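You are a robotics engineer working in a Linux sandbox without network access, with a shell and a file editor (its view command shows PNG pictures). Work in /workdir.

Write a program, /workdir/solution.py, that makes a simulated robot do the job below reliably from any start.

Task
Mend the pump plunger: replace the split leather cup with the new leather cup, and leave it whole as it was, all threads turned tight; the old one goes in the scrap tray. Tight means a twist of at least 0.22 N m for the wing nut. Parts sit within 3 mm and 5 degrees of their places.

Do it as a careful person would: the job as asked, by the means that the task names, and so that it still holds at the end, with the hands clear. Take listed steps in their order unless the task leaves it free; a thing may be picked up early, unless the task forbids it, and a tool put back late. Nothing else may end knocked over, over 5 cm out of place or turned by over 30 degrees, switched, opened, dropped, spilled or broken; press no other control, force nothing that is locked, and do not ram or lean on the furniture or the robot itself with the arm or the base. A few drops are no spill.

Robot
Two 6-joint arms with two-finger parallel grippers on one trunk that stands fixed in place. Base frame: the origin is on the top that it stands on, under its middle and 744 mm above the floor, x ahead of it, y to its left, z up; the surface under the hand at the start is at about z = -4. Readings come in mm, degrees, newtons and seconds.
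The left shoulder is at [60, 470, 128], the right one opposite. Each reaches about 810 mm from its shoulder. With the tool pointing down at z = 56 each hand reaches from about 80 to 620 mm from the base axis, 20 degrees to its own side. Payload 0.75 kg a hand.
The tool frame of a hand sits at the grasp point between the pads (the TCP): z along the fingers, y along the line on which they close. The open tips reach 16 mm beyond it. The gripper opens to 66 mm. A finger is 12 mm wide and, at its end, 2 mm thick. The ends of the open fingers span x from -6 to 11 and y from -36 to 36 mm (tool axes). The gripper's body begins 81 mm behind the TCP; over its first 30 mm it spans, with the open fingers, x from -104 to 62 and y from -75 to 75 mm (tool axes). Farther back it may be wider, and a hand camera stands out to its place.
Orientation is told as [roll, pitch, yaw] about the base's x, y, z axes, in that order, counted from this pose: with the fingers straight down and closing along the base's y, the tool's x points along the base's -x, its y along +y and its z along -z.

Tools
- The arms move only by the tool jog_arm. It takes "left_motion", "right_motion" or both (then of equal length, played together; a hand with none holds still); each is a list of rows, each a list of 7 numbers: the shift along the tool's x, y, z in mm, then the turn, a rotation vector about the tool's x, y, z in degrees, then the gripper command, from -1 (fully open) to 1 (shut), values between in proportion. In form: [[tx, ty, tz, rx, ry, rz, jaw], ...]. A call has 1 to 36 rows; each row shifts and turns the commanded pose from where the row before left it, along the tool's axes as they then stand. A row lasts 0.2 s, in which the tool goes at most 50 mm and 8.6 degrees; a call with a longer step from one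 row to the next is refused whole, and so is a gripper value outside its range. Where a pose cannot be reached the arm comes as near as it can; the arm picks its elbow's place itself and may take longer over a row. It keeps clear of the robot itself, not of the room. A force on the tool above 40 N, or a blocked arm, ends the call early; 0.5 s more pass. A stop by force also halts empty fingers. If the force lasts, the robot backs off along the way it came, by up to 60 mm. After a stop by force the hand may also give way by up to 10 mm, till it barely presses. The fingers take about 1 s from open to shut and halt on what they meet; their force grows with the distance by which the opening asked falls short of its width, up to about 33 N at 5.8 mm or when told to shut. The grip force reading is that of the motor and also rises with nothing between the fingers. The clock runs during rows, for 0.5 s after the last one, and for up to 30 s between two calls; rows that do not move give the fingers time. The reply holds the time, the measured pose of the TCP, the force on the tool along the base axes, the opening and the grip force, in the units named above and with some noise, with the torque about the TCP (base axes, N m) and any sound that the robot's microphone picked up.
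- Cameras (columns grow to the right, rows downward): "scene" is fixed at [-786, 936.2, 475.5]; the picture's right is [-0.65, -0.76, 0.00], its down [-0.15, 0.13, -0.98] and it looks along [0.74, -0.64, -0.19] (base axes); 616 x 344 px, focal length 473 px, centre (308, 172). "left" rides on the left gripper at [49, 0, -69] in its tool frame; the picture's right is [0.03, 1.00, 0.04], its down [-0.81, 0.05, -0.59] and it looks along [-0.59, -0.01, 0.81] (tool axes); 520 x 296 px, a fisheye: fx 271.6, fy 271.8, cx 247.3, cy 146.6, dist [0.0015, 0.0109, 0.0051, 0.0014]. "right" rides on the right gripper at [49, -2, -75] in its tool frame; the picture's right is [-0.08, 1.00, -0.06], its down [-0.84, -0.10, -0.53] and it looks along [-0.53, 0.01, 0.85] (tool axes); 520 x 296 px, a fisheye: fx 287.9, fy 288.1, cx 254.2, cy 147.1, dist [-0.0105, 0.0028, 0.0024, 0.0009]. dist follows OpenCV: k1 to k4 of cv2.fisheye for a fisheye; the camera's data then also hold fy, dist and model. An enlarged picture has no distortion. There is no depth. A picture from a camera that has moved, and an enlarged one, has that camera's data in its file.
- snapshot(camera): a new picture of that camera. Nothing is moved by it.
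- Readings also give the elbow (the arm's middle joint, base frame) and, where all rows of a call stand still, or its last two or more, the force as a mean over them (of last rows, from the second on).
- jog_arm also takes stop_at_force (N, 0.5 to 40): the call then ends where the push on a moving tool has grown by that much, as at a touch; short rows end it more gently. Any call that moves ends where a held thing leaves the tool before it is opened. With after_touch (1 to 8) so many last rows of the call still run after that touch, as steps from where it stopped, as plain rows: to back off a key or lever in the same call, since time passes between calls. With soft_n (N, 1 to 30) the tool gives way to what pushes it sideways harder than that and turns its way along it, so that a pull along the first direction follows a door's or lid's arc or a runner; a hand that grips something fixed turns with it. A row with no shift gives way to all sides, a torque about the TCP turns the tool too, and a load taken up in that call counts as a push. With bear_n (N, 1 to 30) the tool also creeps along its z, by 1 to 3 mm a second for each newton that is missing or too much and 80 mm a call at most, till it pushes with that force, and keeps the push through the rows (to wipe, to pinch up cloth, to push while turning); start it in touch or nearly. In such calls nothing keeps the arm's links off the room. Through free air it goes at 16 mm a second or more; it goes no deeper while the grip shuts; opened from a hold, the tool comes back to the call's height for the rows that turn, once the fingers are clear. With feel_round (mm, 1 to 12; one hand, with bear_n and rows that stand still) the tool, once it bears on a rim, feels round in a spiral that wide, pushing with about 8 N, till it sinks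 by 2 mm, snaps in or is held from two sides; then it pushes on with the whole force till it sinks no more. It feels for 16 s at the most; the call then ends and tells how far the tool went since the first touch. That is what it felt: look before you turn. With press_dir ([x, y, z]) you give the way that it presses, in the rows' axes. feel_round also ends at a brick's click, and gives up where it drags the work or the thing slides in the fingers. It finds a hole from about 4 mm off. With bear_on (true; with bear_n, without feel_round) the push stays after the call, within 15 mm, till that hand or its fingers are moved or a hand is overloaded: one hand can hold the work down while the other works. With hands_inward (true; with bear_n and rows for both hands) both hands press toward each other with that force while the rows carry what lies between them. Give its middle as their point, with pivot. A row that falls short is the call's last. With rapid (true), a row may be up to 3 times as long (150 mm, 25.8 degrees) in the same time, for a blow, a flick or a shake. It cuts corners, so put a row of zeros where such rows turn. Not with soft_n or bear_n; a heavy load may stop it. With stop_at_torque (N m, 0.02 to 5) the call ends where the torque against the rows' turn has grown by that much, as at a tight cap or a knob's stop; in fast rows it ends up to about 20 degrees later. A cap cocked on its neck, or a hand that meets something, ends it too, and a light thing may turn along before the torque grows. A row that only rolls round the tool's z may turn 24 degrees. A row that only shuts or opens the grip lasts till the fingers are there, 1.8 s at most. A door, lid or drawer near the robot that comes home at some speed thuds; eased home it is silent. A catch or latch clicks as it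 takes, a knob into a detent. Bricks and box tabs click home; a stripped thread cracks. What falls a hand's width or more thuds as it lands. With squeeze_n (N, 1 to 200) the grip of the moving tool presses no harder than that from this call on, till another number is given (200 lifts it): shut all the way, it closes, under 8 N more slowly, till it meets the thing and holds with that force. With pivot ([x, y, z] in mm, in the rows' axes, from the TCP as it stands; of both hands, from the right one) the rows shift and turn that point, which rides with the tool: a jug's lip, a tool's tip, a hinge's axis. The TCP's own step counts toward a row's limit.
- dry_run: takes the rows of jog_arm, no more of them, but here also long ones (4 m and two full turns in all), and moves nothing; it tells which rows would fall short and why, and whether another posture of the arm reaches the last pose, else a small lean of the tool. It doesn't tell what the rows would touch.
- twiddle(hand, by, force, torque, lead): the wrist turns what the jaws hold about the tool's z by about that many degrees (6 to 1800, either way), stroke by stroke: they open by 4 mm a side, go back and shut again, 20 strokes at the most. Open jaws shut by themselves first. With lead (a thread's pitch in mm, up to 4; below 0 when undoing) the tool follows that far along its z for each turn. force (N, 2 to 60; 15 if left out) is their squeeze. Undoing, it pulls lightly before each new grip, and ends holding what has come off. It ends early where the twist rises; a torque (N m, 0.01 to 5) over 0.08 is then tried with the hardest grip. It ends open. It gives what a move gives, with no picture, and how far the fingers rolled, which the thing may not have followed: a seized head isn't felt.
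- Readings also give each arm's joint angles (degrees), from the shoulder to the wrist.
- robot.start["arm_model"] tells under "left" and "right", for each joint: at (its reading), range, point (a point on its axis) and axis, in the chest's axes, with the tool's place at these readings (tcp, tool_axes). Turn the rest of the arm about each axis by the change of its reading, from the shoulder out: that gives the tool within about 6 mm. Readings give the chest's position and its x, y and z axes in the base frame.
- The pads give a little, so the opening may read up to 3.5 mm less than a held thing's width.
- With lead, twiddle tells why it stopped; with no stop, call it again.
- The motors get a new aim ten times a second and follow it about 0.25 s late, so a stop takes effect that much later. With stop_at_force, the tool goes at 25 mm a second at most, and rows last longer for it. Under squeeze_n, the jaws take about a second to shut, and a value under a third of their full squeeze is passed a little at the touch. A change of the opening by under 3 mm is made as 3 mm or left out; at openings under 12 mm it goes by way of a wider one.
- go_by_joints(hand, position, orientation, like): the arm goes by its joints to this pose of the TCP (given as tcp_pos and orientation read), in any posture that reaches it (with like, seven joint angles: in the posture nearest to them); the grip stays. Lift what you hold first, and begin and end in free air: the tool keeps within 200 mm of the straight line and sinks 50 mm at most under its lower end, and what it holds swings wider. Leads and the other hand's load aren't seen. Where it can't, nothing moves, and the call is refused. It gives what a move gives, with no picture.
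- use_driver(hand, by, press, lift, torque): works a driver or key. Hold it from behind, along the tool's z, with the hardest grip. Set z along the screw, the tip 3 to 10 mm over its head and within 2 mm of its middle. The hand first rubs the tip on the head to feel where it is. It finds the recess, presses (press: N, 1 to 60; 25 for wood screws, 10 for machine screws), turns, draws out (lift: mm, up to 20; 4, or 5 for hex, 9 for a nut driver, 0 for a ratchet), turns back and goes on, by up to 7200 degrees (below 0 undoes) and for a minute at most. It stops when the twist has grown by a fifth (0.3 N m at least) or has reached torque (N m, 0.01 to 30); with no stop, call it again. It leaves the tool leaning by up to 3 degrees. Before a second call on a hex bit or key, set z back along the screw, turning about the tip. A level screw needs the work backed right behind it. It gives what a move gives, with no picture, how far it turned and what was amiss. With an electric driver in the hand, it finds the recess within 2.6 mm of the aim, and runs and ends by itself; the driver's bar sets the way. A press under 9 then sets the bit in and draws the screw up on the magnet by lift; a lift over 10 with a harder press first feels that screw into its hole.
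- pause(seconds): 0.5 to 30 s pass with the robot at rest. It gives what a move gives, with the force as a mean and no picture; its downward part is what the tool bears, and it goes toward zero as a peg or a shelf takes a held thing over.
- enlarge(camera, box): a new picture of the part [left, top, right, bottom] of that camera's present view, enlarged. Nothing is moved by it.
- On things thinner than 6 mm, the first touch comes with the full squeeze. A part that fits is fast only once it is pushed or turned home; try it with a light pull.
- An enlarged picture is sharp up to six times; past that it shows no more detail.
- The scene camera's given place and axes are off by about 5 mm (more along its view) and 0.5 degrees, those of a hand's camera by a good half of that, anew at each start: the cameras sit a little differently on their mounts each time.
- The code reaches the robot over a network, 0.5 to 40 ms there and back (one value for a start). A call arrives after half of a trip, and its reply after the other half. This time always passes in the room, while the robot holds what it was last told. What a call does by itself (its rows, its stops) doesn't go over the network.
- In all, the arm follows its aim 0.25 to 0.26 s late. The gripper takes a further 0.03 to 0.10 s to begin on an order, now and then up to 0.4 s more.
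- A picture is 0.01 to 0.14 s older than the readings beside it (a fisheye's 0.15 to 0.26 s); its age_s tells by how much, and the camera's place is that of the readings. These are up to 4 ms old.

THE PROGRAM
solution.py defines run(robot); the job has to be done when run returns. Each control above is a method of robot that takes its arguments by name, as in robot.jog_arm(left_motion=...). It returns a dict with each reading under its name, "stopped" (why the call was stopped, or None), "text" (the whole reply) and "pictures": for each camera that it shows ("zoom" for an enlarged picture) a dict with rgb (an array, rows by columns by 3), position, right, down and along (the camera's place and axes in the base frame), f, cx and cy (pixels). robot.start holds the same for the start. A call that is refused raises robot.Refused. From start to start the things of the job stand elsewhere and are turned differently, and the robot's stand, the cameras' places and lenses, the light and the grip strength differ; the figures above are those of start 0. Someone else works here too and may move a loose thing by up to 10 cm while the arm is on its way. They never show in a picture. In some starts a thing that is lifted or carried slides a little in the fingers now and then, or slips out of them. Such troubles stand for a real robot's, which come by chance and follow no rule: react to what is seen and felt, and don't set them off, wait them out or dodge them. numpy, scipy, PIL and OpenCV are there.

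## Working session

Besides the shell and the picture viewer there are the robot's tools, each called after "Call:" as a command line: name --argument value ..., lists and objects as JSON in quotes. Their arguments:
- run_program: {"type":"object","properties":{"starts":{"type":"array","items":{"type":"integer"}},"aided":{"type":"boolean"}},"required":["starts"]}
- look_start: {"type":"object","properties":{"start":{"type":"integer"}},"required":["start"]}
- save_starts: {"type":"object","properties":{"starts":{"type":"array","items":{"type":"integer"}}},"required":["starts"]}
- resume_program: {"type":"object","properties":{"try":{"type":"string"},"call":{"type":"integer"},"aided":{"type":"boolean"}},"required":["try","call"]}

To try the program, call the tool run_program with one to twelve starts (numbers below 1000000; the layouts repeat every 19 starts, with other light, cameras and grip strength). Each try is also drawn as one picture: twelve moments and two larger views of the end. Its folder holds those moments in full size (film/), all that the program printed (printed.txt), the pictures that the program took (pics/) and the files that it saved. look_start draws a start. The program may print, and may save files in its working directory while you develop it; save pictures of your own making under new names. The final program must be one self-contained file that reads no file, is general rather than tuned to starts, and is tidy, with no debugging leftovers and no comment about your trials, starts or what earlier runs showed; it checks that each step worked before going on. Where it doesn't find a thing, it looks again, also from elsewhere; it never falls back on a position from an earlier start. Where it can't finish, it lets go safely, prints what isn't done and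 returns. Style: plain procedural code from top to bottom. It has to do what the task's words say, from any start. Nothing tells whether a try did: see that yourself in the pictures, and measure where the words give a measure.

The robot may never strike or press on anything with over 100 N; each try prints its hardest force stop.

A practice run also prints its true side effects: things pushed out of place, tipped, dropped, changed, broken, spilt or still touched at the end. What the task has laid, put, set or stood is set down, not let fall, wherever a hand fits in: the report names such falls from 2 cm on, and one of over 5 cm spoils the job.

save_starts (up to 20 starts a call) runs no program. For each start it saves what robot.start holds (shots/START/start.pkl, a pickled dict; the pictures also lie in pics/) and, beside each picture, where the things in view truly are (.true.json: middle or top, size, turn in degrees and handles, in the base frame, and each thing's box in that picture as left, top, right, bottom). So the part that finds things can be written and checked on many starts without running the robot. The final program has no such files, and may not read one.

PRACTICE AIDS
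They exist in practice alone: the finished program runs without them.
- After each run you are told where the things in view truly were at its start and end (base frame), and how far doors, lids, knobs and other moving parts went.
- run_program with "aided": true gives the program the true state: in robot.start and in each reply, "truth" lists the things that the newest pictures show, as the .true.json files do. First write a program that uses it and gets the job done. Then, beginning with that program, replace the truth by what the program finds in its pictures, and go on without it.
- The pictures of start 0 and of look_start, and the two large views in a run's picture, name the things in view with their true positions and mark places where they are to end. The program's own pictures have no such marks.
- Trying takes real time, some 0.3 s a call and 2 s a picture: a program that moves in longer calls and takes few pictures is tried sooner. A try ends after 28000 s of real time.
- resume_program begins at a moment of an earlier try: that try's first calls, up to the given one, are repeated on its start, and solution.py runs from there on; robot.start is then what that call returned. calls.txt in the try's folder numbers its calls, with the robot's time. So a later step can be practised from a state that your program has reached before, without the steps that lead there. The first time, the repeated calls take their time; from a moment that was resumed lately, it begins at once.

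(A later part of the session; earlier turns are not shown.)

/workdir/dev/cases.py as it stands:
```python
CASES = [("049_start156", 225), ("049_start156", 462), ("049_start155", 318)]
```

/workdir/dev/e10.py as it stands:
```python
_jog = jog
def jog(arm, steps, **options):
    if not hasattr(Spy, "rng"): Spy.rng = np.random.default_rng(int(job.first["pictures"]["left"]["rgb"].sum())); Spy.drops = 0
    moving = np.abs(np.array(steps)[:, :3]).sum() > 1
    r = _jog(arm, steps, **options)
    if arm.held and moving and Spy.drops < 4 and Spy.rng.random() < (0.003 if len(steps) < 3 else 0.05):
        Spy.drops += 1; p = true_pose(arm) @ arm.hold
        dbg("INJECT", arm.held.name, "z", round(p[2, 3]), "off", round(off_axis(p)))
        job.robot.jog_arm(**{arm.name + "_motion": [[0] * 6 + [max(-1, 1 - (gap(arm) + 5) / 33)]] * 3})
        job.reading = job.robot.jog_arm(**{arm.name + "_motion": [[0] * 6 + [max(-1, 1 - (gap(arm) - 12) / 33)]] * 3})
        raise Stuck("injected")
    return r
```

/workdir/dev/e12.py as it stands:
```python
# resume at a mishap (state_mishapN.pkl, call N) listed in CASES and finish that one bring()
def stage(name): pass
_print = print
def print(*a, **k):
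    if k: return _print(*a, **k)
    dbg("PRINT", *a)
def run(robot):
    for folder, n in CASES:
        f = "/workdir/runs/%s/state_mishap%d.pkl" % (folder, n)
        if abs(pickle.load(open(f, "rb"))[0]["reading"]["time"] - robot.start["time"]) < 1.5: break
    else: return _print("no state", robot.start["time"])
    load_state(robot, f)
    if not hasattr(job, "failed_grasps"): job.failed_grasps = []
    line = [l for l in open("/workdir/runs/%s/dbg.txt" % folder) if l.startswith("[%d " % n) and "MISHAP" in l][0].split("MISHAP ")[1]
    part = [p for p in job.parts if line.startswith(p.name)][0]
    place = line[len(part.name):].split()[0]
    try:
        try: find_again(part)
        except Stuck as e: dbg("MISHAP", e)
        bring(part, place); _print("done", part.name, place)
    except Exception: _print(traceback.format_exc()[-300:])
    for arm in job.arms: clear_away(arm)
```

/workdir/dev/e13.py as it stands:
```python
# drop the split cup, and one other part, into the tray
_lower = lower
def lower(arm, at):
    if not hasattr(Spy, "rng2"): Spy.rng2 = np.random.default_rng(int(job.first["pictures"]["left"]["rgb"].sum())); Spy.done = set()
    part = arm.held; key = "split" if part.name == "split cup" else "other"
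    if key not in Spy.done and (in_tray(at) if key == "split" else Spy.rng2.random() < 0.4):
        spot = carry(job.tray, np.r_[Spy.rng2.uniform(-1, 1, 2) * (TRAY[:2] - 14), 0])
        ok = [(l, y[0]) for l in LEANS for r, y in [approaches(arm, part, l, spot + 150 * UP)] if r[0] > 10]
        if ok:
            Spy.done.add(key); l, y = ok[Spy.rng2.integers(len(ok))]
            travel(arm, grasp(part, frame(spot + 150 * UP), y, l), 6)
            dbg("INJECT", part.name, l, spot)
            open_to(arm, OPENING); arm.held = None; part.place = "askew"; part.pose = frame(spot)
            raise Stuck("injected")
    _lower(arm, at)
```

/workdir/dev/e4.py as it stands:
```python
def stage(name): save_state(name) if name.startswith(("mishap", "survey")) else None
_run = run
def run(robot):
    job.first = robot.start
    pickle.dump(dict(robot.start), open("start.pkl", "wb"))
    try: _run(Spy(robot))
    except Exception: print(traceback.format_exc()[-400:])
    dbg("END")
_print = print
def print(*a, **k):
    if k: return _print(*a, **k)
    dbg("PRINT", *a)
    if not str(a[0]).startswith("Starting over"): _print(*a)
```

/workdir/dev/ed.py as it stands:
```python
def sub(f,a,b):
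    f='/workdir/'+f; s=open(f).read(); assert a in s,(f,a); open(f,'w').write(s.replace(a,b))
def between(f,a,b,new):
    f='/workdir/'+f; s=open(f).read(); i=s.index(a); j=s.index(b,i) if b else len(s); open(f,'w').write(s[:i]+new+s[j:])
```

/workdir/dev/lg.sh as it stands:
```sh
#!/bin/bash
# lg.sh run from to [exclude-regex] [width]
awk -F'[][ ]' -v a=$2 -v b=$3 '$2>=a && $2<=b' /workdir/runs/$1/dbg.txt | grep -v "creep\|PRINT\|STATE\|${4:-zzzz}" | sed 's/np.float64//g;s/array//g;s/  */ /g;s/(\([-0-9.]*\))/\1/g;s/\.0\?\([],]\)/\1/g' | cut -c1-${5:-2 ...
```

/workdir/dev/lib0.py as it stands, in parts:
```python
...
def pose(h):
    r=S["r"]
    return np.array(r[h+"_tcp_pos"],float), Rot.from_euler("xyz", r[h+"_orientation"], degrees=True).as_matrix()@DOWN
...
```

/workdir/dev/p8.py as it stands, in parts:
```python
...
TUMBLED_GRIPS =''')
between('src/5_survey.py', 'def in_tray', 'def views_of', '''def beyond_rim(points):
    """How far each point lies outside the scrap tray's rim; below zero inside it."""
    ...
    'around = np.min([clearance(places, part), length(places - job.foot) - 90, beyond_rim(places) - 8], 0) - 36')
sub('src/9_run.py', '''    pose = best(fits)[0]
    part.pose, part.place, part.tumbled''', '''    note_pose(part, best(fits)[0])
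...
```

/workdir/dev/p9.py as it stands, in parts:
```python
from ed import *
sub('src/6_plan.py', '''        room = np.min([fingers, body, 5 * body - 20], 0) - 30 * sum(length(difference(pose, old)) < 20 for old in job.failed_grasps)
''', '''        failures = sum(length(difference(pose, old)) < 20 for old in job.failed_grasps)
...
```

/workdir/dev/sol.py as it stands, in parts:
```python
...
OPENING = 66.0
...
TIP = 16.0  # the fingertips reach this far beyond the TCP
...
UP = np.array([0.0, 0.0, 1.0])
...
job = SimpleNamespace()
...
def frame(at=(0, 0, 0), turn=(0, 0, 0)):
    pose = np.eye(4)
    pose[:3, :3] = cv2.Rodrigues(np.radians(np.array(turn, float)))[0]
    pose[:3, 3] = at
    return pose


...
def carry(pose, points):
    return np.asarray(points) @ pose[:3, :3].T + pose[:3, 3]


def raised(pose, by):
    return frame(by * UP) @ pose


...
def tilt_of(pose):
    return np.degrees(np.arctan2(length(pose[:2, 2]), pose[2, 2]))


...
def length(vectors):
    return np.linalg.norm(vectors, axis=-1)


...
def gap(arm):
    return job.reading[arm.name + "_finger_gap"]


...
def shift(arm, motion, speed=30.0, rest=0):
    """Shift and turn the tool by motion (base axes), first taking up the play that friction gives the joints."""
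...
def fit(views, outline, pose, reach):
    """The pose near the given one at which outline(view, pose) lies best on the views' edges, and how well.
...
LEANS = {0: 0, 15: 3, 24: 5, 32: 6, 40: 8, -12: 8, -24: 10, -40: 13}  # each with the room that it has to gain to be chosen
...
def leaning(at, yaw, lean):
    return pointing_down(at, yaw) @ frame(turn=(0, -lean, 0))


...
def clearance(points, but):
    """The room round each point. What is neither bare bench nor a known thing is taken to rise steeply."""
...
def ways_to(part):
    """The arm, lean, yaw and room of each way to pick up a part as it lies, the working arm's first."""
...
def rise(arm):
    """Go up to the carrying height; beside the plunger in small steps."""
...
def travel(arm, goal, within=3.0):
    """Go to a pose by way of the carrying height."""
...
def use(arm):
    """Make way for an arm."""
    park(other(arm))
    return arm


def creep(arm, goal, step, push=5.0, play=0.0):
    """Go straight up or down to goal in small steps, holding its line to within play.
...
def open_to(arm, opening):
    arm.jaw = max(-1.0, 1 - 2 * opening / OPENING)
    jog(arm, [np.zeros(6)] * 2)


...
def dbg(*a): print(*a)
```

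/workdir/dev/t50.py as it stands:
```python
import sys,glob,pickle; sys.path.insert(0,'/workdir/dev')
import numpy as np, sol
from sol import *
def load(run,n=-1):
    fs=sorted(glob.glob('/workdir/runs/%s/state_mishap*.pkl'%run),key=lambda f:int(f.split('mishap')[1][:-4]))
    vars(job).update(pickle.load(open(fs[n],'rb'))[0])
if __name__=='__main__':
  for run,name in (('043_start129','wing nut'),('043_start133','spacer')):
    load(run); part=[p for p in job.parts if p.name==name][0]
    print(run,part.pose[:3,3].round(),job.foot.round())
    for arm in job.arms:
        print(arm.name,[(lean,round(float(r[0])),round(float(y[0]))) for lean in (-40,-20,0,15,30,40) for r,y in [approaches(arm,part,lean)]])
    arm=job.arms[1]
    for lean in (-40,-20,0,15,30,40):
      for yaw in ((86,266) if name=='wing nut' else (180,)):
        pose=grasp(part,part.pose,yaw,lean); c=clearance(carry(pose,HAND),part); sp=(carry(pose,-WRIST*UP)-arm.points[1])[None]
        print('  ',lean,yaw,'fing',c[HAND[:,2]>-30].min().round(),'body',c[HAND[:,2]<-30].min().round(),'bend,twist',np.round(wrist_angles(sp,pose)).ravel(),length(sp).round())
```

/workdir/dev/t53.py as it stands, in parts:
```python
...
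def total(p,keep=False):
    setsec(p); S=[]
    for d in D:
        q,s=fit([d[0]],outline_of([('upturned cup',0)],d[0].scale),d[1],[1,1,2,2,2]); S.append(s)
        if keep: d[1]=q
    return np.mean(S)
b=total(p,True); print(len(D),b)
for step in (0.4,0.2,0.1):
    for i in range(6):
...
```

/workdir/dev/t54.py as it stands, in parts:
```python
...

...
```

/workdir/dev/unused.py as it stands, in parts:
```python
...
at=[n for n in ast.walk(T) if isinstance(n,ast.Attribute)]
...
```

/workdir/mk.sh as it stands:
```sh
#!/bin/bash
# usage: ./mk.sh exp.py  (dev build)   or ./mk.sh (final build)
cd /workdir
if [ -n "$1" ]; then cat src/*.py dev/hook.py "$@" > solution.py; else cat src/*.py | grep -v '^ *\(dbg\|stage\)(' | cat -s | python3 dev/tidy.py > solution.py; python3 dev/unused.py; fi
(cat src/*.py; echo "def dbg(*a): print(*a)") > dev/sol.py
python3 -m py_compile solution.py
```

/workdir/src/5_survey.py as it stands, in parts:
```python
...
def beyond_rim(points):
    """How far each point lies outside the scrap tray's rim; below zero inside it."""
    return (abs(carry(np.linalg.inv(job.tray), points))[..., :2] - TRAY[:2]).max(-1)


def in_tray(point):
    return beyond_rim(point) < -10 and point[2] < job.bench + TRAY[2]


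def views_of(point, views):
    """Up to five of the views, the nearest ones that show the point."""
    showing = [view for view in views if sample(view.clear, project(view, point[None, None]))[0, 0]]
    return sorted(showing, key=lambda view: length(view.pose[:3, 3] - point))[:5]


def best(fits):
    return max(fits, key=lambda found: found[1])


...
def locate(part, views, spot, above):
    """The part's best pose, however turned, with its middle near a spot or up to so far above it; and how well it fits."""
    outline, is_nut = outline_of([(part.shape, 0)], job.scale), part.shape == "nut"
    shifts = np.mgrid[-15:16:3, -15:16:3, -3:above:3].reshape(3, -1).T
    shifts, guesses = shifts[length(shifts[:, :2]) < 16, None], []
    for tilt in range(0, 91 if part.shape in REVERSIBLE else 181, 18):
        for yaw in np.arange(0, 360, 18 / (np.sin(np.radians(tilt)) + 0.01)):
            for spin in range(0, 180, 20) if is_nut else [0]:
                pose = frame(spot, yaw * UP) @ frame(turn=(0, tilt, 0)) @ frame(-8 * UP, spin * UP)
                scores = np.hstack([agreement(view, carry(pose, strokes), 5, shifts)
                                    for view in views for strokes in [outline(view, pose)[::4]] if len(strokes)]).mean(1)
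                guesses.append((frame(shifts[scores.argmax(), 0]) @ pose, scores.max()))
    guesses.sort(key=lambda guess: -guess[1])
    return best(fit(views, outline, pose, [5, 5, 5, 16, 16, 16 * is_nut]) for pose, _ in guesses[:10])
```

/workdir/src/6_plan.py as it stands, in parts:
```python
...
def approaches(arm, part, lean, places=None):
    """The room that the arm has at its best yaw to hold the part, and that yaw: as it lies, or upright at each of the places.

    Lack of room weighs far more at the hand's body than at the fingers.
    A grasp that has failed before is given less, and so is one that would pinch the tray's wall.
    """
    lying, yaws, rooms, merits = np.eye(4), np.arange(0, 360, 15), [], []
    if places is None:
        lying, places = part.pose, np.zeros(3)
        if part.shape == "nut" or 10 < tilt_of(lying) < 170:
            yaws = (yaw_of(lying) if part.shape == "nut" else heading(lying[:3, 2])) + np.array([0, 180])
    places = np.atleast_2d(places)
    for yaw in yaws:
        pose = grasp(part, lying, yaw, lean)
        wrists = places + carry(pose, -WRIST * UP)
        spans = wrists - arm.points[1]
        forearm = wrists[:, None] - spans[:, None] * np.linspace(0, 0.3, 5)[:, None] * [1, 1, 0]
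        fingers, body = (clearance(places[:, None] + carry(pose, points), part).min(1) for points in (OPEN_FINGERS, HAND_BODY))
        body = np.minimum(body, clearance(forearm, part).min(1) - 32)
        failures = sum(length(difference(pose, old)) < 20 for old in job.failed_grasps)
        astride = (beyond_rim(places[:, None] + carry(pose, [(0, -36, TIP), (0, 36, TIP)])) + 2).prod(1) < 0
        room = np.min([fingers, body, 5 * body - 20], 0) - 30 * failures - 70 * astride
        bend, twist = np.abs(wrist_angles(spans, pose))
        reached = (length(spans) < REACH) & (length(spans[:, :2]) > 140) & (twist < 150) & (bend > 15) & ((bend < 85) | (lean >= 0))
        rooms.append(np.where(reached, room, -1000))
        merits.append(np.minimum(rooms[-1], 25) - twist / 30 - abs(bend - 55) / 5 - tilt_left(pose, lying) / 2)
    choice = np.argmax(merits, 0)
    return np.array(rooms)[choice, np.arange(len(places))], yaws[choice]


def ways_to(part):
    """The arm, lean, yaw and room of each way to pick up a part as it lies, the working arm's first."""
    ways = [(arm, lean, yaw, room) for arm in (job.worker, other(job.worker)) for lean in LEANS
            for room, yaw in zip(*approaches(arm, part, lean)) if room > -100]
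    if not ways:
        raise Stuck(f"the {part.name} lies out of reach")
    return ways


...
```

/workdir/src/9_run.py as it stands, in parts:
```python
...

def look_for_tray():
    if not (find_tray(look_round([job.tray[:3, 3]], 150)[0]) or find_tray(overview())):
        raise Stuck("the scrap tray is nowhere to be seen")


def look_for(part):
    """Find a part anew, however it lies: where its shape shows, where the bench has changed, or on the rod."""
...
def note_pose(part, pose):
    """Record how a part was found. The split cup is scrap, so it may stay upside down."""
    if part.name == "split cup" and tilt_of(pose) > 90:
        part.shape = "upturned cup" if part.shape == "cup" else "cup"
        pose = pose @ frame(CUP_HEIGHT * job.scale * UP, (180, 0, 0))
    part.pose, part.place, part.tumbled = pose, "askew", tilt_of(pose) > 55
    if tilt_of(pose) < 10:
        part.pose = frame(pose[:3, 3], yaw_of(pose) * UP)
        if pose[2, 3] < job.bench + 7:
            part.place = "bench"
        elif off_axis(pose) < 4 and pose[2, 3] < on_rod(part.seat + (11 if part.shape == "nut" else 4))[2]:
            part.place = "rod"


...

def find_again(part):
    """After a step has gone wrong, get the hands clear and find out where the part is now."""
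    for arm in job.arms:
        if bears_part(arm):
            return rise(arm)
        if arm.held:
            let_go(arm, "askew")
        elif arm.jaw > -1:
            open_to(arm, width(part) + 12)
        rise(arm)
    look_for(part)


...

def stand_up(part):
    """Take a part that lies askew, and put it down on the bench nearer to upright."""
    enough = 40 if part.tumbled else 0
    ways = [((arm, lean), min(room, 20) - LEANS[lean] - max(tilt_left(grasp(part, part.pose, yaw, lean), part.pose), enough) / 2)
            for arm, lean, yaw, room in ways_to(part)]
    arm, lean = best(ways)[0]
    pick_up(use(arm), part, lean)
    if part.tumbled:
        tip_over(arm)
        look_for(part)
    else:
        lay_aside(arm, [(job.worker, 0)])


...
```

View /workdir/pics/m7.png

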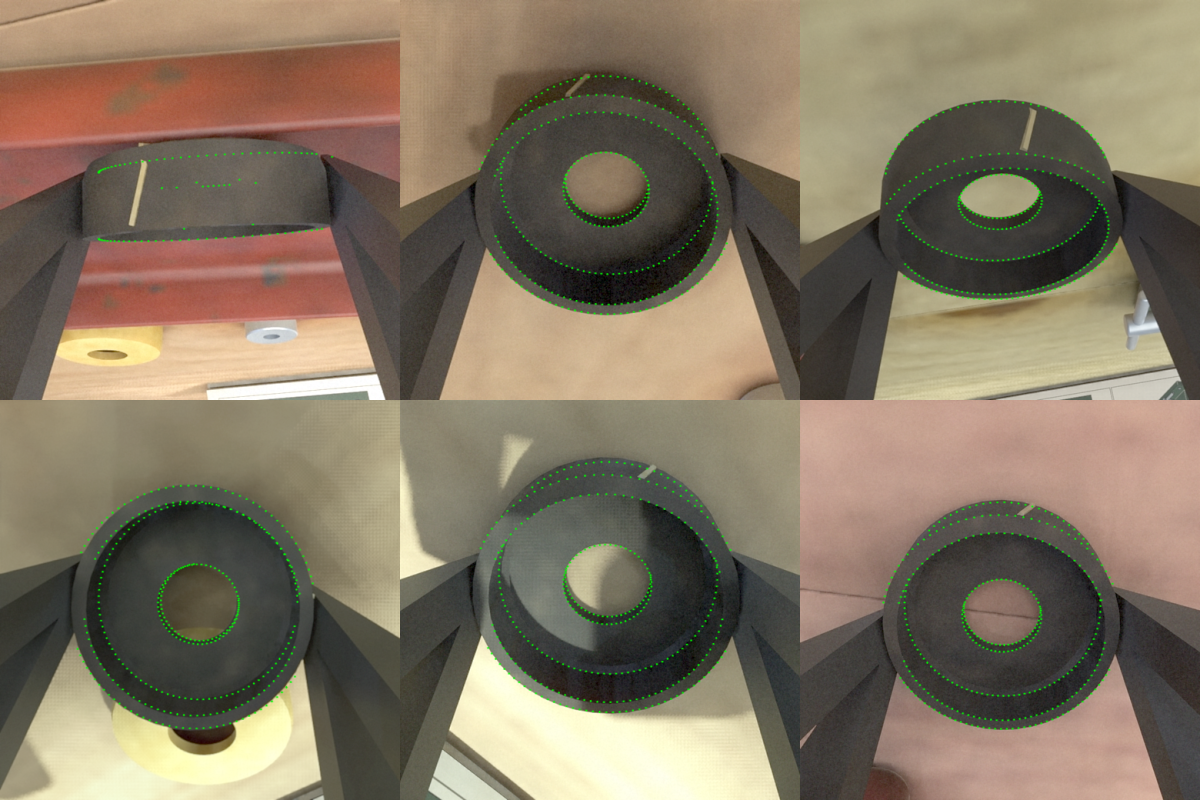

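```bash
cd /workdir && ls runs | tail -2 && sed -n '1,14p' src/4_parts.py && python3 - <<'E'
s=open('/workdir/dev/t53.py').read()
s=s[:s.index('for step in')]+'''
for p in ([26,0,25.5,12.7,12.7,28.5],[25,0,24.3,12.5,12.5,28.5],[25,0,25,12.5,12.5,28.5],[25,0,25.5,12.5,12.5,28.5],[25,0,24.3,12.5,12.5,28.4],[25,0,25.5,12.3,12.3,28.4]):
    total(p,True); print(p,round(total(p,True),3),flush=True)
'''
open('/workdir/dev/t54.py','w').write(s)
E
cd dev && timeout 500 python3 t54.py | tail -6
```

```text
054_start181
054_start182

# ---------------------------------------------------------------- the parts' shapes

# Half cross-sections as (radius, height) and seats above the bench, for a plunger of the usual size.
CUP_HEIGHT = 16.1
SECTIONS = dict(
    cup=[(28.5, 0), (27.7, 15), (10.45, CUP_HEIGHT), (10.45, 12.7), (25.5, 12.7), (26, 0)],
    spacer=[(23.2, 0.3), (23.2, 16.8), (22.2, 18), (10.55, 18), (10.55, 0)],
    follower=[(26.1, 0), (26.1, 6.3), (25, 7.6), (17, 7.6), (17, 14.8), (16.4, 15.9), (10.6, 15.9), (10.6, 0)],
    collar=[(14.1, 0.1), (14.1, 8), (13.5, 8.7), (4.55, 8.7), (4.55, 0)],
    nut=[(9.4, 0.2), (9.4, 10.9), (8.8, 11.6), (4.35, 11.6), (4.35, 0)],
    rod=[(10, 88), (10, 135.6), (7.9, 137.8), (4, 137.8), (4, 160), (3, 161.5), (0, 161.5), (0, 88)])
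SECTIONS["upturned cup"] = [(radius, CUP_HEIGHT - height) for radius, height in SECTIONS["cup"]]
WING = [(9.4, 2), (12.1, 2.3), (21, 12), (21.7, 15), (20.5, 21), (18.5, 22.3), (12, 21.2), (7.2, 11.9)]
[26, 0, 25.5, 12.7, 12.7, 28.5] 0.485
[25, 0, 24.3, 12.5, 12.5, 28.5] 0.551
[25, 0, 25, 12.5, 12.5, 28.5] 0.573
[25, 0, 25.5, 12.5, 12.5, 28.5] 0.592
[25, 0, 24.3, 12.5, 12.5, 28.4] 0.569
[25, 0, 25.5, 12.3, 12.3, 28.4] 0.605
```

```bash
cd /workdir && dev/lg.sh 054_start165 230 760 "ODD\|changed\|tilted" 140 | head -40; echo; dev/lg.sh 054_start176 305 400 "ODD\|changed\|tilted" 140 | head -3;  dev/lg.sh 054_start176 980 1340 "ODD\|changed\|tilted" 140 | head -20; grep creep runs/054_start176/dbg.txt | awk -F'[][ ]' '$2>985 && $2<1120' | cut -c1-260 | head
```

```text
[314 448] look_for wing nut [(([ 142, -258, 9]), 91, 0.73), (([ 142, -258, 9]), 90, 0.74), (([-78, -28, 2]), 89, 0.25), (([539, -82, 7]), 91
[314 448] pick_up wing nut right [ 148.85 -262.08 8.54] [-61.53] -208.8986439716062 0
[320 487] seen [ 148.52 -261.91 9.41] 0.7
[331 500] hold wing nut [17.45 -2.2 9.93] 0.72 was [15.98 0. 11.4 ] tilt 93 gap 43.3 39.5
[333 502] hold wing nut [17.73 -2.59 9.86] 0.72 was [17.45 -2.2 9.93] tilt 93 gap 43.3 39.5
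[333 502] lower wing nut right [ 46. -130. -3.24] 45 [50. 43]
[339 514] hold wing nut [16.53 -2.47 6.81] 0.73 was [17.73 -2.59 9.86] tilt 58 gap 43.3 39.5
[353 528] pushed [0.4, 4.6, 10.9] 0.24985180326200954
[435 628] look_for wing nut [(([ 38, -133, 8]), 93, 0.69), (([ 227, -173, -3]), 99, 0.11), (([ -11, -161, 19]), 137, 0.33), (([ 53, -107, 27
[435 628] pick_up wing nut right [ 32.91 -138.41 8.72] [19.47] 45.73775126343412 15
[441 667] seen [ 32.34 -139.25 10.05] 0.69
[452 680] hold wing nut [15.98 -1.89 8.04] 0.75 was [15.85 0. 7.79] tilt 90 gap 43.3 39.5
[454 682] hold wing nut [15.95 -1.53 8.43] 0.74 was [15.98 -1.89 8.04] tilt 91 gap 43.3 39.5
[454 682] lower wing nut right [ 46. -130. -3.24] 45 [50. 55]
[459 691] hold wing nut [16.02 -1.87 8.03] 0.77 was [15.95 -1.53 8.43] tilt 55 gap 43.3 39.5
[473 705] pushed [2.2, 5.4, 8.9] 0.26794334173723666
[558 804] look_for wing nut [(([ 42, -130, 9]), 90, 0.69), (([ 237, -172, -1]), 95, 0.11), (([ -0, -158, 19]), 144, 0.3), (([ 48, -107, 25])
[558 804] pick_up wing nut right [ 35.91 -134.94 8.77] [24.54] 42.23362270317108 24
[566 846] seen [ 35.63 -136.64 9.55] 0.7
[577 858] hold wing nut [14.94 -1.63 6.3 ] 0.75 was [15.24 0. 6.17] tilt 90 gap 43.3 39.5
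[579 861] hold wing nut [15. -1.62 6.14] 0.74 was [14.94 -1.63 6.3 ] tilt 91 gap 43.3 39.5
[579 861] lower wing nut right [ 46. -130. -3.24] 45 [50. 64]
[584 869] hold wing nut [15.24 -1.79 6.38] 0.77 was [15. -1.62 6.14] tilt 64 gap 43.3 39.5
[599 884] pushed [2.3, 7.4, 13] 0.32688041018600167
[686 986] look_for wing nut [(([ 52, -139, 8]), 91, 0.71), (([ 236, -164, -2]), 93, 0.11), (([ 7, -185, 11]), 139, 0.32), (([ 54, -104, 11])
[686 986] pick_up wing nut right [ 46.38 -144.72 8.6 ] [12.02] 49.507021053552506 0
[691 1023] seen [ 46.29 -145.82 10.93] 0.71
[702 1036] hold wing nut [16.24 -1.62 11.28] 0.67 was [15.97 0. 11.08] tilt 91 gap 43.3 39.5
[704 1038] hold wing nut [16.04 -1.64 11.44] 0.66 was [16.24 -1.62 11.28] tilt 92 gap 43.3 39.5
[704 1038] lower wing nut right [ 46. -130. -3.24] 45 [50. 41]
[709 1048] hold wing nut [14.77 -1.45 9.11] 0.7 was [16.04 -1.64 11.44] tilt 56 gap 43.3 39.5
[722 1060] pushed [1.8, 4.7, 9] 0.1764272898273193

[392 509] look_for collar [(([292, 145, 7]), 3, 0.79), (([292, 145, 7]), 1, 0.78), (([356, 102, 8]), 64, 0.48), (([317, 33, 12]), 75, 0.43)]
[396 526] on rod? follower [0.06 0.01 0.02] 0.69
[987 1242] pick_up collar left [291.35 145.18 -0.91] [-5.76] 270 0
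[994 1255] seen [291. 144.81 -1.97] 0.75
[999 1259] MISHAP collar rod the fingers do not get down to the collar
[1094 1370] look_for collar [(([291, 145, 7]), 1, 0.72), (([291, 145, 7]), 3, 0.72), (([ 248, -136, 37]), 75, 0.1), (([354, 100, 8]), 66, 0.
[1095 1394] pick_up collar left [291.02 144.84 -0.72] [-5.22] 45 15
[1103 1407] seen [291.1 145.29 -2.1 ] 0.77
[1112 1414] MISHAP collar rod the fingers do not get down to the collar
[1207 1526] look_for collar [(([291, 146, 7]), 1, 0.78), (([291, 146, 7]), 1, 0.8), (([353, 100, 12]), 69, 0.5), (([ 244, -115, -2]), 90, 0.
[1209 1552] pick_up collar left [290.96 145.56 -0.98] [-5.38] 90 0
[1217 1566] seen [290.6 145.87 -2.19] 0.82
[1222 1570] MISHAP collar rod the fingers do not get down to the collar
[1316 1680] look_for collar [(([291, 146, 8]), 4, 0.69), (([291, 146, 8]), 4, 0.68), (([352, 103, 7]), 84, 0.42), (([344, 86, 1]), 83, 0.41)
[1317 1704] pick_up collar left [291.1 146.24 -0.06] [-5.82] 270 24
[1324 1716] seen [290.8 145.38 -1.17] 0.55
[1330 1720] MISHAP collar rod the fingers do not get down to the collar
[995 1256]    creep [ -0.1    1.13 -29.8    0.11   0.25   0.19] 3.6 [0.7, -2.6, 4.8]
[996 1256]    creep [ -0.75   0.33 -24.92   0.03   0.23   0.03] 4.9 [1.4, -2.4, 4.5]
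[997 1257]    creep [ -0.15  -0.63 -20.95   0.16   0.21  -0.01] 4.0 [1.0, -2.0, 5.8]
[998 1258]    creep [ -0.74   0.22 -17.74   0.17   0.29   0.02] 3.2 [2.5, -1.5, 5.7]
[999 1259]    creep [ -1.04   0.25 -17.36   0.28   0.38   0.02] 0.4 [4.0, -3.3, 17.9]
[1104 1408]    creep [ -0.9    1.84 -29.37   0.27  -0.2    0.04] 4.0 [1.1, -2.1, 4.8]
[1105 1409]    creep [  0.44  -0.15 -25.75   0.28  -0.23   0.09] 3.6 [1.1, -2.2, 4.9]
[1106 1409]    creep [  0.48  -0.61 -21.45   0.29  -0.25   0.13] 4.3 [0.3, -1.8, 5.4]
[1107 1410]    creep [ -0.55  -0.29 -16.75  -0.03  -0.04   0.14] 4.7 [1.0, -1.2, 5.2]
[1108 1411]    creep [ -0.28  -0.15 -13.21  -0.02  -0.06   0.08] 3.5 [1.0, -2.8, 5.1]
```

```bash
cd /workdir && cat > dev/p10.py <<'E'
from ed import *
sub('src/4_parts.py', '''# Half cross-sections as (radius, height) and seats above the bench, for a plunger of the usual size.
CUP_HEIGHT = 16.1
''', '''CUP_HEIGHT = 16.1
# Half cross-sections as (radius, height) and seats above the bench, for a plunger of the usual size.
''')
sub('src/4_parts.py', '(10.45, 12.7), (25.5, 12.7), (26, 0)]', '(10.45, 12.5), (25.5, 12.5), (25, 0)]')
sub('src/6_plan.py', '''        astride = (beyond_rim(places[:, None] + carry(pose, [(0, -36, TIP), (0, 36, TIP)])) + 2).prod(1) < 0
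        room = np.min([fingers, body, 5 * body - 20], 0) - 30 * failures - 70 * astride
''', '''        astride = (beyond_rim(places[:, None] + carry(pose, [(0, -36, TIP), (0, 36, TIP)])) + 2).prod(1) < 0
        room = np.min([fingers, body, 5 * body - 20], 0) - 30 * failures - 1000 * astride
''')
sub('src/6_plan.py', "A grasp that has failed before is given less, and so is one that would pinch the tray's wall.", "A grasp that has failed before is given less; one astride the tray's wall is ruled out.")
sub('src/6_plan.py', 'f"the {part.name} lies out of reach"', 'f"no hand gets at the {part.name}"')
sub('src/5_survey.py', '''    return best(fit(views, outline, pose, [5, 5, 5, 16, 16, 16 * is_nut]) for pose, _ in guesses[:10])
''', '''    fits = [fit(views, outline, pose, [5, 5, 5, 16, 16, 16 * is_nut]) for pose, _ in guesses[:10]]
    return best((pose, score * (carry(pose, 8 * UP)[2] > job.bench)) for pose, score in fits)
''')
between('src/9_run.py', '    if part.name == "split cup" and', '        part.shape =', '''    is_scrap = part.name == "split cup"
    if is_scrap and tilt_of(pose) > 90:
''')
sub('src/9_run.py', '        if pose[2, 3] < job.bench + 7:\n', '        if pose[2, 3] < job.bench + 7 and (is_scrap or not in_tray(pose[:3, 3])):\n')
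sub('dev/e13.py', 'open_to(arm, OPENING); arm.held', '''job.robot.jog_arm(**{arm.name + "_motion": [[0] * 6 + [max(-1, 1 - (gap(arm) + 5) / 33)]] * 3})
            job.reading = job.robot.jog_arm(**{arm.name + "_motion": [[0] * 6 + [max(-1, 1 - (gap(arm) - 12) / 33)]] * 3}); arm.held''')
sub('dev/e13.py', 'Spy.rng2.random() < 0.4', 'Spy.rng2.random() < 0.0')
E
cd dev && python3 p10.py && cd .. && ./mk.sh dev/e4.py dev/e13.py && cat > dev/t55.py <<'E'
from off import *
import t50
for run,k,a,b,spot in (('054_start174',0,540,577,(248,88,-1)),('054_start172',1,675,709,(98,-161,8))):
    f='/workdir/runs/'+run; t50.load(run,k)
    V=[load(x) for x in sorted(glob.glob(f+'/v*.pkl')) if a<=int(x[-8:-4])<=b]
    spot=np.array(spot,float); V=views_of(spot,[v for v in V if length(v.at[:2]-spot[:2])<25][::2])
    part=[p for p in job.parts if p.name=='split cup'][0]
    p,s=locate(part,V,spot,36); print(run,len(V),part.shape,carry(p,8*UP),tilt_of(p),s,job.bench)
E
cd dev && python3 t55.py
```

```text
Traceback (most recent call last):
  File "/workdir/dev/t55.py", line 7, in <module>
    part=[p for p in job.parts if p.name=='split cup'][0]
         ~~~~~~~~~~~~~~~~~~~~~~~~~~~~~~~~~~~~~~~~~~~~~^^^
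IndexError: list index out of range
```

```bash
cd /workdir/dev && sed -i "s/('054_start174',0,/('054_start174',1,/" t55.py && python3 t55.py; cd ..; dev/lg.sh 054_start180 800 2300 "ODD\|changed\|tilted\|scrap ways\|MISHAP\|seen" 110 | head -40
```

```text
054_start174 5 cup [248.52  88.13   4.36] 179.21017646186112 0.5719115116309909 -8.945271474213968
054_start172 5 cup [  97.65 -160.92   22.39] 154.68384837629586 0.6116712018374539 0.5020244527811812
[886 1183] look_for split cup [(([ 161, -205, 3]), 180, 0.58), (([ 161, -205, 3]), 180, 0.58), (([ 572, -279, 
[908 1228] tray [ 162. -171. -9.11] [ 162.42 -169.12 -9.11] 125 0.8
[908 1228] pick_up split cup right [ 161.53 -205.4 -5.64] [-3] 75 0
[1015 1374] look_for split cup [(([ 162, -207, 3]), 1, 0.56), (([ 162, -207, 3]), 1, 0.56), (([210, 34, 6]), 3
[1035 1425] tray [ 165. -171. -9.11] [ 162.26 -169.62 -9.11] 125 0.8
[1035 1425] pick_up split cup right [ 161.73 -206.76 -5.18] [-2.96] 0 0
[1144 1573] look_for split cup [(([ 162, -207, 2]), 1, 0.59), (([ 162, -207, 2]), 1, 0.59), (([ 141, -119, 24]
[1165 1624] tray [ 165. -171. -9.11] [ 162.74 -171.21 -9.11] 125 0.79
[1165 1624] pick_up split cup right [ 161.76 -207.11 -5.79] [-3.14] 165 0
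[1269 1766] look_for split cup [(([ 161, -209, 2]), 1, 0.57), (([ 161, -208, 2]), 1, 0.58), (([ 145, -118, 18]
[1289 1814] tray [ 165. -171. -9.11] [ 163.2 -171.53 -9.11] 125 0.81
[1289 1814] pick_up split cup right [ 161.3 -208.38 -5.61] [-2.55] 180 15
[1399 1960] look_for split cup [(([ 161, -210, 2]), 1, 0.57), (([ 161, -210, 2]), 0, 0.59), (([ 152, -117, 17]
[1422 2007] tray [ 162. -174. -9.11] [ 163.38 -173.12 -9.11] 125 0.79
[1422 2007] pick_up split cup right [ 161.45 -209.77 -5.82] [-5.53] 195 0
[1525 2146] look_for split cup [(([ 162, -209, 2]), 1, 0.54), (([ 162, -209, 3]), 2, 0.54), (([ 145, -118, 20]
[1545 2196] tray [ 165. -171. -9.11] [ 162.98 -172.16 -9.11] 125 0.8
[1545 2196] pick_up split cup right [ 161.95 -209.34 -5.5 ] [-4.42] 345 15
[1652 2346] look_for split cup [(([ 161, -211, 2]), 1, 0.57), (([ 161, -211, 3]), 1, 0.6), (([ 143, -111, 3]),
[1673 2393] tray [ 162. -177. -9.11] [ 162.15 -174.55 -9.11] 124 0.79
[1673 2393] pick_up split cup right [ 160.93 -210.62 -5.54] [-4.6] 330 0
[1774 2534] look_for split cup [(([ 162, -210, 2]), 1, 0.58), (([ 162, -210, 2]), 1, 0.58), (([ 151, -116, 20]
[1795 2587] tray [ 165. -174. -9.11] [ 162.75 -174.23 -9.11] 125 0.79
[1795 2587] pick_up split cup right [ 162.13 -209.97 -5.59] [-4.77] 60 15
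[1899 2730] look_for split cup [(([ 163, -208, 2]), 1, 0.53), (([ 163, -208, 3]), 0, 0.53), (([ 143, -120, 25]
[1921 2775] tray [ 165. -174. -9.11] [ 163.44 -173.06 -9.11] 125 0.79
[1921 2775] pick_up split cup right [ 163.49 -208.53 -5.31] [-5.05] 105 0
[2023 2912] look_for split cup [(([ 164, -208, 2]), 1, 0.57), (([ 164, -208, 2]), 1, 0.58), (([ 141, -122, 21]
[2043 2959] tray [ 165. -171. -9.11] [ 164.34 -172.11 -9.11] 125 0.8
[2043 2959] pick_up split cup right [ 164. -208.2 -5.59] [-4.55] 90 15
[2152 3106] look_for split cup [(([ 163, -210, 2]), 1, 0.58), (([ 163, -210, 2]), 1, 0.61), (([ 143, -112, 5])
[2174 3151] tray [ 162. -177. -9.11] [ 162.92 -175.15 -9.11] 125 0.79
[2176 3174] pick_up split cup left [ 162.66 -210.15 -5.77] [-0.14] 255 40
[2193 3197] hold split cup [ 7.3 1.66 18.46] 0.59 was [ 7.61 0. 18.55] tilt 0 gap 54.0 56.2
[2195 3199] hold split cup [ 6.08 0.6 20.44] 0.59 was [ 7.3 1.66 18.46] tilt 1 gap 54.0 56.2
[2195 3199] lower split cup left [ 326. -102. -9.11] 240 [40. 0]
[2203 3213] hold split cup [ 6.5 1.31 19.77] 0.66 was [ 6.08 0.6 20.44] tilt 0 gap 54.0 56.2
[2218 3226] laid [326.39 -99.98 -9.85] [-0.14 1.42 -0.12] 0.53
[2222 3237] pick_up split cup right [326.39 -99.98 -9.85] [46.34] 60 0
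[2241 3259] hold split cup [ 0.34 -0.17 20.77] 0.55 was [ 1.66 0. 17.98] tilt 5 gap 54.0 56.2
```

```bash
cd /workdir && cat > dev/p11.py <<'E'
from ed import *
sub('src/9_run.py', '''def stand_up(part):''', '''def drag_clear(part):
    """Where no hand gets round a part, put the shut fingertips into its middle and draw it toward the open."""
    ways = ways_to(part)
    if max(room for *_, room in ways) > 1:
        return
    arm, lean, yaw, _ = max(ways, key=lambda way: way[3] - LEANS[way[1]])
    directions = np.array([frame(turn=angle * UP)[:3, 0] for angle in range(0, 360, 15)])
    direction = directions[clearance(part.pose[:3, 3] + 25 * directions, part).argmax()]
    goal = leaning(carry(part.pose, 7 * UP), yaw, lean) @ frame((-3, 0, -TIP))
    dbg("drag", arm.name, lean, yaw, direction)
    open_to(use(arm), 0)
    travel(arm, raised(goal, 25))
    creep(arm, goal, 4)
    shift(arm, np.r_[(40 if part.shape == "upturned cup" else 25) * direction, 0, 0, 0], 3)
    rise(arm)
    look_for(part)


def stand_up(part):''')
sub('src/9_run.py', '''                    look_for_tray()
                in_doubt = False
''', '''                    look_for_tray()
                if part.place == "bench":
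                    drag_clear(part)
                in_doubt = False
''')
sub('dev/e12.py', '''        try: find_again(part)
''', '''        try:
            find_again(part)
            if place == "tray": look_for_tray()
            if part.place == "bench": drag_clear(part)
''')
E
cd dev && python3 p11.py && cd .. && ls runs/054_start1{74,80,72,76}/state_mis* | sed 's/runs.//;s/.state_mishap/ /' | tr '\n' ' ' | cut -c1-1200; echo 'CASES = [("054_start174", 606), ("054_start180", 924), ("054_start172", 733)]' > dev/cases.py; ./mk.sh dev/cases.py dev/e12.py
```

```text
054_start172 1061.pkl 054_start172 1223.pkl 054_start172 1345.pkl 054_start172 1464.pkl 054_start172 1586.pkl 054_start172 1710.pkl 054_start172 252.pkl 054_start172 629.pkl 054_start172 733.pkl 054_start172 842.pkl 054_start172 949.pkl 054_start174 1090.pkl 054_start174 1213.pkl 054_start174 1332.pkl 054_start174 1455.pkl 054_start174 1578.pkl 054_start174 1701.pkl 054_start174 1823.pkl 054_start174 310.pkl 054_start174 493.pkl 054_start174 606.pkl 054_start174 728.pkl 054_start174 842.pkl 054_start174 964.pkl 054_start176 1112.pkl 054_start176 1222.pkl 054_start176 1330.pkl 054_start176 1438.pkl 054_start176 1547.pkl 054_start176 1656.pkl 054_start176 1767.pkl 054_start176 1877.pkl 054_start176 303.pkl 054_start176 547.pkl 054_start176 999.pkl 054_start180 1051.pkl 054_start180 1177.pkl 054_start180 1303.pkl 054_start180 1433.pkl 054_start180 1558.pkl 054_start180 1684.pkl 054_start180 1807.pkl 054_start180 1931.pkl 054_start180 2058.pkl 054_start180 214.pkl 054_start180 796.pkl 054_start180 924.pkl 
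```

Call:
resume_program --try "054_start180" --call 924 --aided true

```text
start 180: the program ran to its end; ended at 1678 s after 291 calls; force stops 0; side effects: none; picture: runs/055_start180/film.png
truly, at the start (base frame, mm): leather cup middle [218.0, 75.0, 86.0], turned -89.0 degrees; leather cup middle [244.0, 192.0, -2.0], turned 93.0 degrees; brass follower middle [218.0, 75.0, 124.0], turned -89.0 degrees; steel collar middle [218.0, 75.0, 137.0], turned -89.0 degrees; wing nut middle [218.0, 75.0, 153.0], turned -11.0 degrees; split leather cup middle [218.0, 75.0, 108.0], turned -89.0 degrees; scrap top [158.0, -166.0, -6.0], turned -54.0 degrees; plunger leaflet middle [509.0, 213.0, 129.0], turned -98.0 degrees
truly, at the end (base frame, mm): leather cup middle [218.0, 75.0, 86.0], turned -89.0 degrees; brass spacer middle [218.0, 75.0, 103.0], turned -89.0 degrees; leather cup middle [244.0, 192.0, -2.0], turned 93.0 degrees; brass follower middle [83.0, 278.0, -2.0], turned -55.0 degrees; steel collar middle [152.0, 293.0, -5.0], turned -81.0 degrees; wing nut middle [150.0, 209.0, 2.0], turned 76.0 degrees; split leather cup middle [158.0, -168.0, 2.0], turned 39.0 degrees; scrap top [159.0, -167.0, -6.0], turned -55.0 degrees; plunger leaflet middle [509.0, 214.0, 129.0], turned -98.0 degrees; scrap tray middle [159.0, -167.0, 2.0], turned -55.0 degrees
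done split cup tray
```

Call:
resume_program --try "054_start174" --call 606 --aided true

```text
start 174: the program ran to its end; ended at 2576 s after 1186 calls; force stops 0; side effects: pl follower was dropped, not set down; picture: runs/056_start174/film.png
truly, at the start (base frame, mm): leather cup middle [155.0, -121.0, 94.0], turned 97.0 degrees; leather cup middle [293.0, -157.0, 1.0], turned -160.0 degrees; brass follower middle [155.0, -121.0, 135.0], turned 97.0 degrees; steel collar middle [155.0, -121.0, 148.0], turned 97.0 degrees; wing nut middle [155.0, -121.0, 165.0], turned 97.0 degrees; split leather cup middle [155.0, -121.0, 118.0], turned 97.0 degrees; scrap top [257.0, 117.0, -4.0], turned 104.0 degrees
truly, at the end (base frame, mm): leather cup middle [155.0, -121.0, 94.0], turned 97.0 degrees; brass spacer middle [155.0, -121.0, 113.0], turned 97.0 degrees; leather cup middle [293.0, -157.0, 1.0], turned -160.0 degrees; brass follower middle [270.0, 156.0, 5.0], turned -46.0 degrees; steel collar middle [38.0, -230.0, -3.0], turned 111.0 degrees; wing nut middle [124.0, -271.0, 4.0], turned -45.0 degrees; split leather cup middle [134.0, 33.0, 1.0], turned 31.0 degrees; scrap top [258.0, 118.0, -4.0], turned 104.0 degrees; scrap tray middle [258.0, 118.0, 6.0], turned 104.0 degrees
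cent call last):
  File "solution.py", line 1683, in run
    bring(part, place); _print("done", part.name, place)
    ~~~~~^^^^^^^^^^^^^
  File "solution.py", line 1529, in bring
    raise Stuck(f"the {part.name} does not get to the {place}")
<run_path>.Stuck: the split cup does not get to the tray
```

```bash
cd /workdir && dev/lg.sh 056_start174 0 1500 "ODD\|changed\|tilted\|scrap ways\|seen\|hold " 130 | head -44; dev/lg.sh 055_start180 0 1500 "ODD\|changed\|tilted\|scrap ways\|seen\|hold " 110 | head
```

```text
[698 967] look_for split cup [(([249, 88, 4]), 180, 0.59), (([249, 88, 4]), 180, 0.63), (([ 136, -117, 22]), 43, 0.14), (([295, 17
[719 1020] tray [246. 120. -8.95] [250.6 120.64 -8.95] 104 0.72
[721 1053] pick_up split cup left [248.46 88.11 -5.18] [-2.11] 300 0
[736 1070] MISHAP split cup tray the fingers do not get down to the split cup
[821 1177] look_for split cup [(([248, 88, 3]), 0, 0.61), (([248, 88, 3]), 0, 0.59), (([128, -92, -7]), 151, 0.14), (([ -63, -367,
[842 1225] tray [258. 123. -8.95] [250.33 120.91 -8.95] 104 0.72
[844 1259] pick_up split cup left [248.38 88.28 -4.82] [-1.76] 270 0
[860 1276] MISHAP split cup tray the fingers do not get down to the split cup
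[948 1383] look_for split cup [(([248, 88, 3]), 0, 0.62), (([248, 88, 3]), 0, 0.61), (([141, -99, -8]), 53, 0.15), (([-104, -78, -
[969 1434] tray [246. 120. -8.95] [249.89 120.39 -8.95] 104 0.72
[971 1467] pick_up split cup left [248.29 87.92 -5.36] [0.77] 255 15
[992 1492] lower split cup left [130. 80. -8.95] 0 [13. 0]
[1016 1520] laid [128.25 79.48 -9.21] [-1.86 -0.16 1.75] 0.66
[1016 1520] pick_up split cup left [128.25 79.48 -9.21] [23.73] 255 0
[1039 1547] lower split cup left [249.89 120.39 -4.95] 240 [-3. 0]
[1056 1567] MISHAP split cup tray something is in the way where the split cup should be laid
[1077 1594] tray [255. 123. -8.95] [250.73 120.57 -8.95] 104 0.45
[1077 1594] lower split cup left [270. -32. -8.95] 300 [-3. 0]
[1099 1618] laid [268.15 -31.22 -8.28] [-1.55 1.2 2.35] 0.63
[1099 1618] pick_up split cup left [268.15 -31.22 -8.28] [25.65] 300 0
[1118 1649] lower split cup left [250.73 120.57 -4.95] 300 [-4. 0]
[1133 1668] MISHAP split cup tray something is in the way where the split cup should be laid
[1156 1700] tray [255. 120. -8.95] [249.92 121.51 -8.95] 104 0.5
[1156 1700] lower split cup left [270. -32. -8.95] 300 [-4. 0]
[1182 1729] laid [269.98 -32.87 -8.08] [-0.86 1.62 2.67] 0.66
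[1184 1749] pick_up split cup left [269.98 -32.87 -8.08] [26.5] 300 0
[1202 1766] lower split cup left [249.92 121.51 -4.95] 300 [-3. 0]
[1216 1783] MISHAP split cup tray something is in the way where the split cup should be laid
[1240 1818] tray [246. 120. -8.95] [248.77 120.07 -8.95] 104 0.51
[1240 1818] lower split cup left [270. -32. -8.95] 300 [-3. 0]
[1263 1843] laid [267.78 -32.6 -8.37] [-1.69 1.52 2.06] 0.65
[1265 1863] pick_up split cup left [267.78 -32.6 -8.37] [24.67] 300 0
[1282 1879] lower split cup left [248.77 120.07 -4.95] 300 [-3. 0]
[1296 1897] MISHAP split cup tray something is in the way where the split cup should be laid
[1317 1927] tray [246. 120. -8.95] [247.22 119.29 -8.95] 103 0.45
[1317 1927] lower split cup left [270. -32. -8.95] 300 [-3. 0]
[1329 1941] MISHAP split cup tray the left hand does not get to where it has to
[1349 1968] tray [255. 123. -8.95] [250.72 120.23 -8.95] 104 0.45
[1349 1968] lower split cup left [270. -32. -8.95] 300 [-3. 0]
[1371 1992] laid [270.32 -31.71 -8.19] [-0.36 1.16 3.21] 0.62
[1371 1992] pick_up split cup left [270.32 -31.71 -8.19] [27.33] 300 0
[1389 2023] lower split cup left [250.72 120.23 -4.95] 300 [-4. 0]
[1403 2041] MISHAP split cup tray something is in the way where the split cup should be laid
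[1426 2073] tray [255. 123. -8.95] [249.93 120.04 -8.95] 104 0.52
[1018 1378] look_for split cup [(([ 161, -207, 3]), 1, 0.68), (([ 161, -206, 2]), 0, 0.69), (([244, 35, 6]), 1
[1040 1430] tray [ 165. -168. -9.11] [ 162.9 -169.84 -9.11] 126 0.8
[1040 1430] drag right 0 0 [0.26 0.97 0. ]
[1149 1566] look_for split cup [(([ 170, -185, 2]), 0, 0.6), (([ 170, -185, 2]), 0, 0.61), (([225, 36, 10]), 6
[1149 1566] pick_up split cup right [ 169.55 -185.26 -5.9 ] [5.95] 90 0
[1167 1615] lower split cup right [ 162.9 -169.84 -5.11] 60 [-4. 0]
[1186 1635] laid [ 162.6 -171.31 -5.07] [-0.83 -2.16 1.68] 0.73
[1211 1670] tray [ 165. -171. -9.11] [ 162.62 -170.19 -9.11] 125 0.78
```

```bash
cd /workdir && cat > dev/p12.py <<'E'
from ed import *
between('src/9_run.py', '    ways = ways_to(part)\n    if max(room', '    directions =', '''    arm, lean, yaw, room = max(ways_to(part), key=lambda way: way[3] - LEANS[way[1]])
    if room > 3:
        return
''')
E
cd dev && python3 p12.py; cd .. && sed -n '/^def drag_clear/,/^def stand_up/p' src/9_run.py && sed -i 's/Spy.drops < 4/Spy.drops < 2/' dev/e10.py && ./mk.sh dev/e4.py dev/e10.py dev/e13.py && tar czf bak/src_057.tgz src dev/*.py
```

```text
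def drag_clear(part):
    """Where no hand gets round a part, put the shut fingertips into its middle and draw it toward the open."""
    arm, lean, yaw, room = max(ways_to(part), key=lambda way: way[3] - LEANS[way[1]])
    if room > 3:
        return
    directions = np.array([frame(turn=angle * UP)[:3, 0] for angle in range(0, 360, 15)])
    direction = directions[clearance(part.pose[:3, 3] + 25 * directions, part).argmax()]
    goal = leaning(carry(part.pose, 7 * UP), yaw, lean) @ frame((-3, 0, -TIP))
    dbg("drag", arm.name, lean, yaw, direction)
    open_to(use(arm), 0)
    travel(arm, raised(goal, 25))
    creep(arm, goal, 4)
    shift(arm, np.r_[(40 if part.shape == "upturned cup" else 25) * direction, 0, 0, 0], 3)
    rise(arm)
    look_for(part)


def stand_up(part):
```

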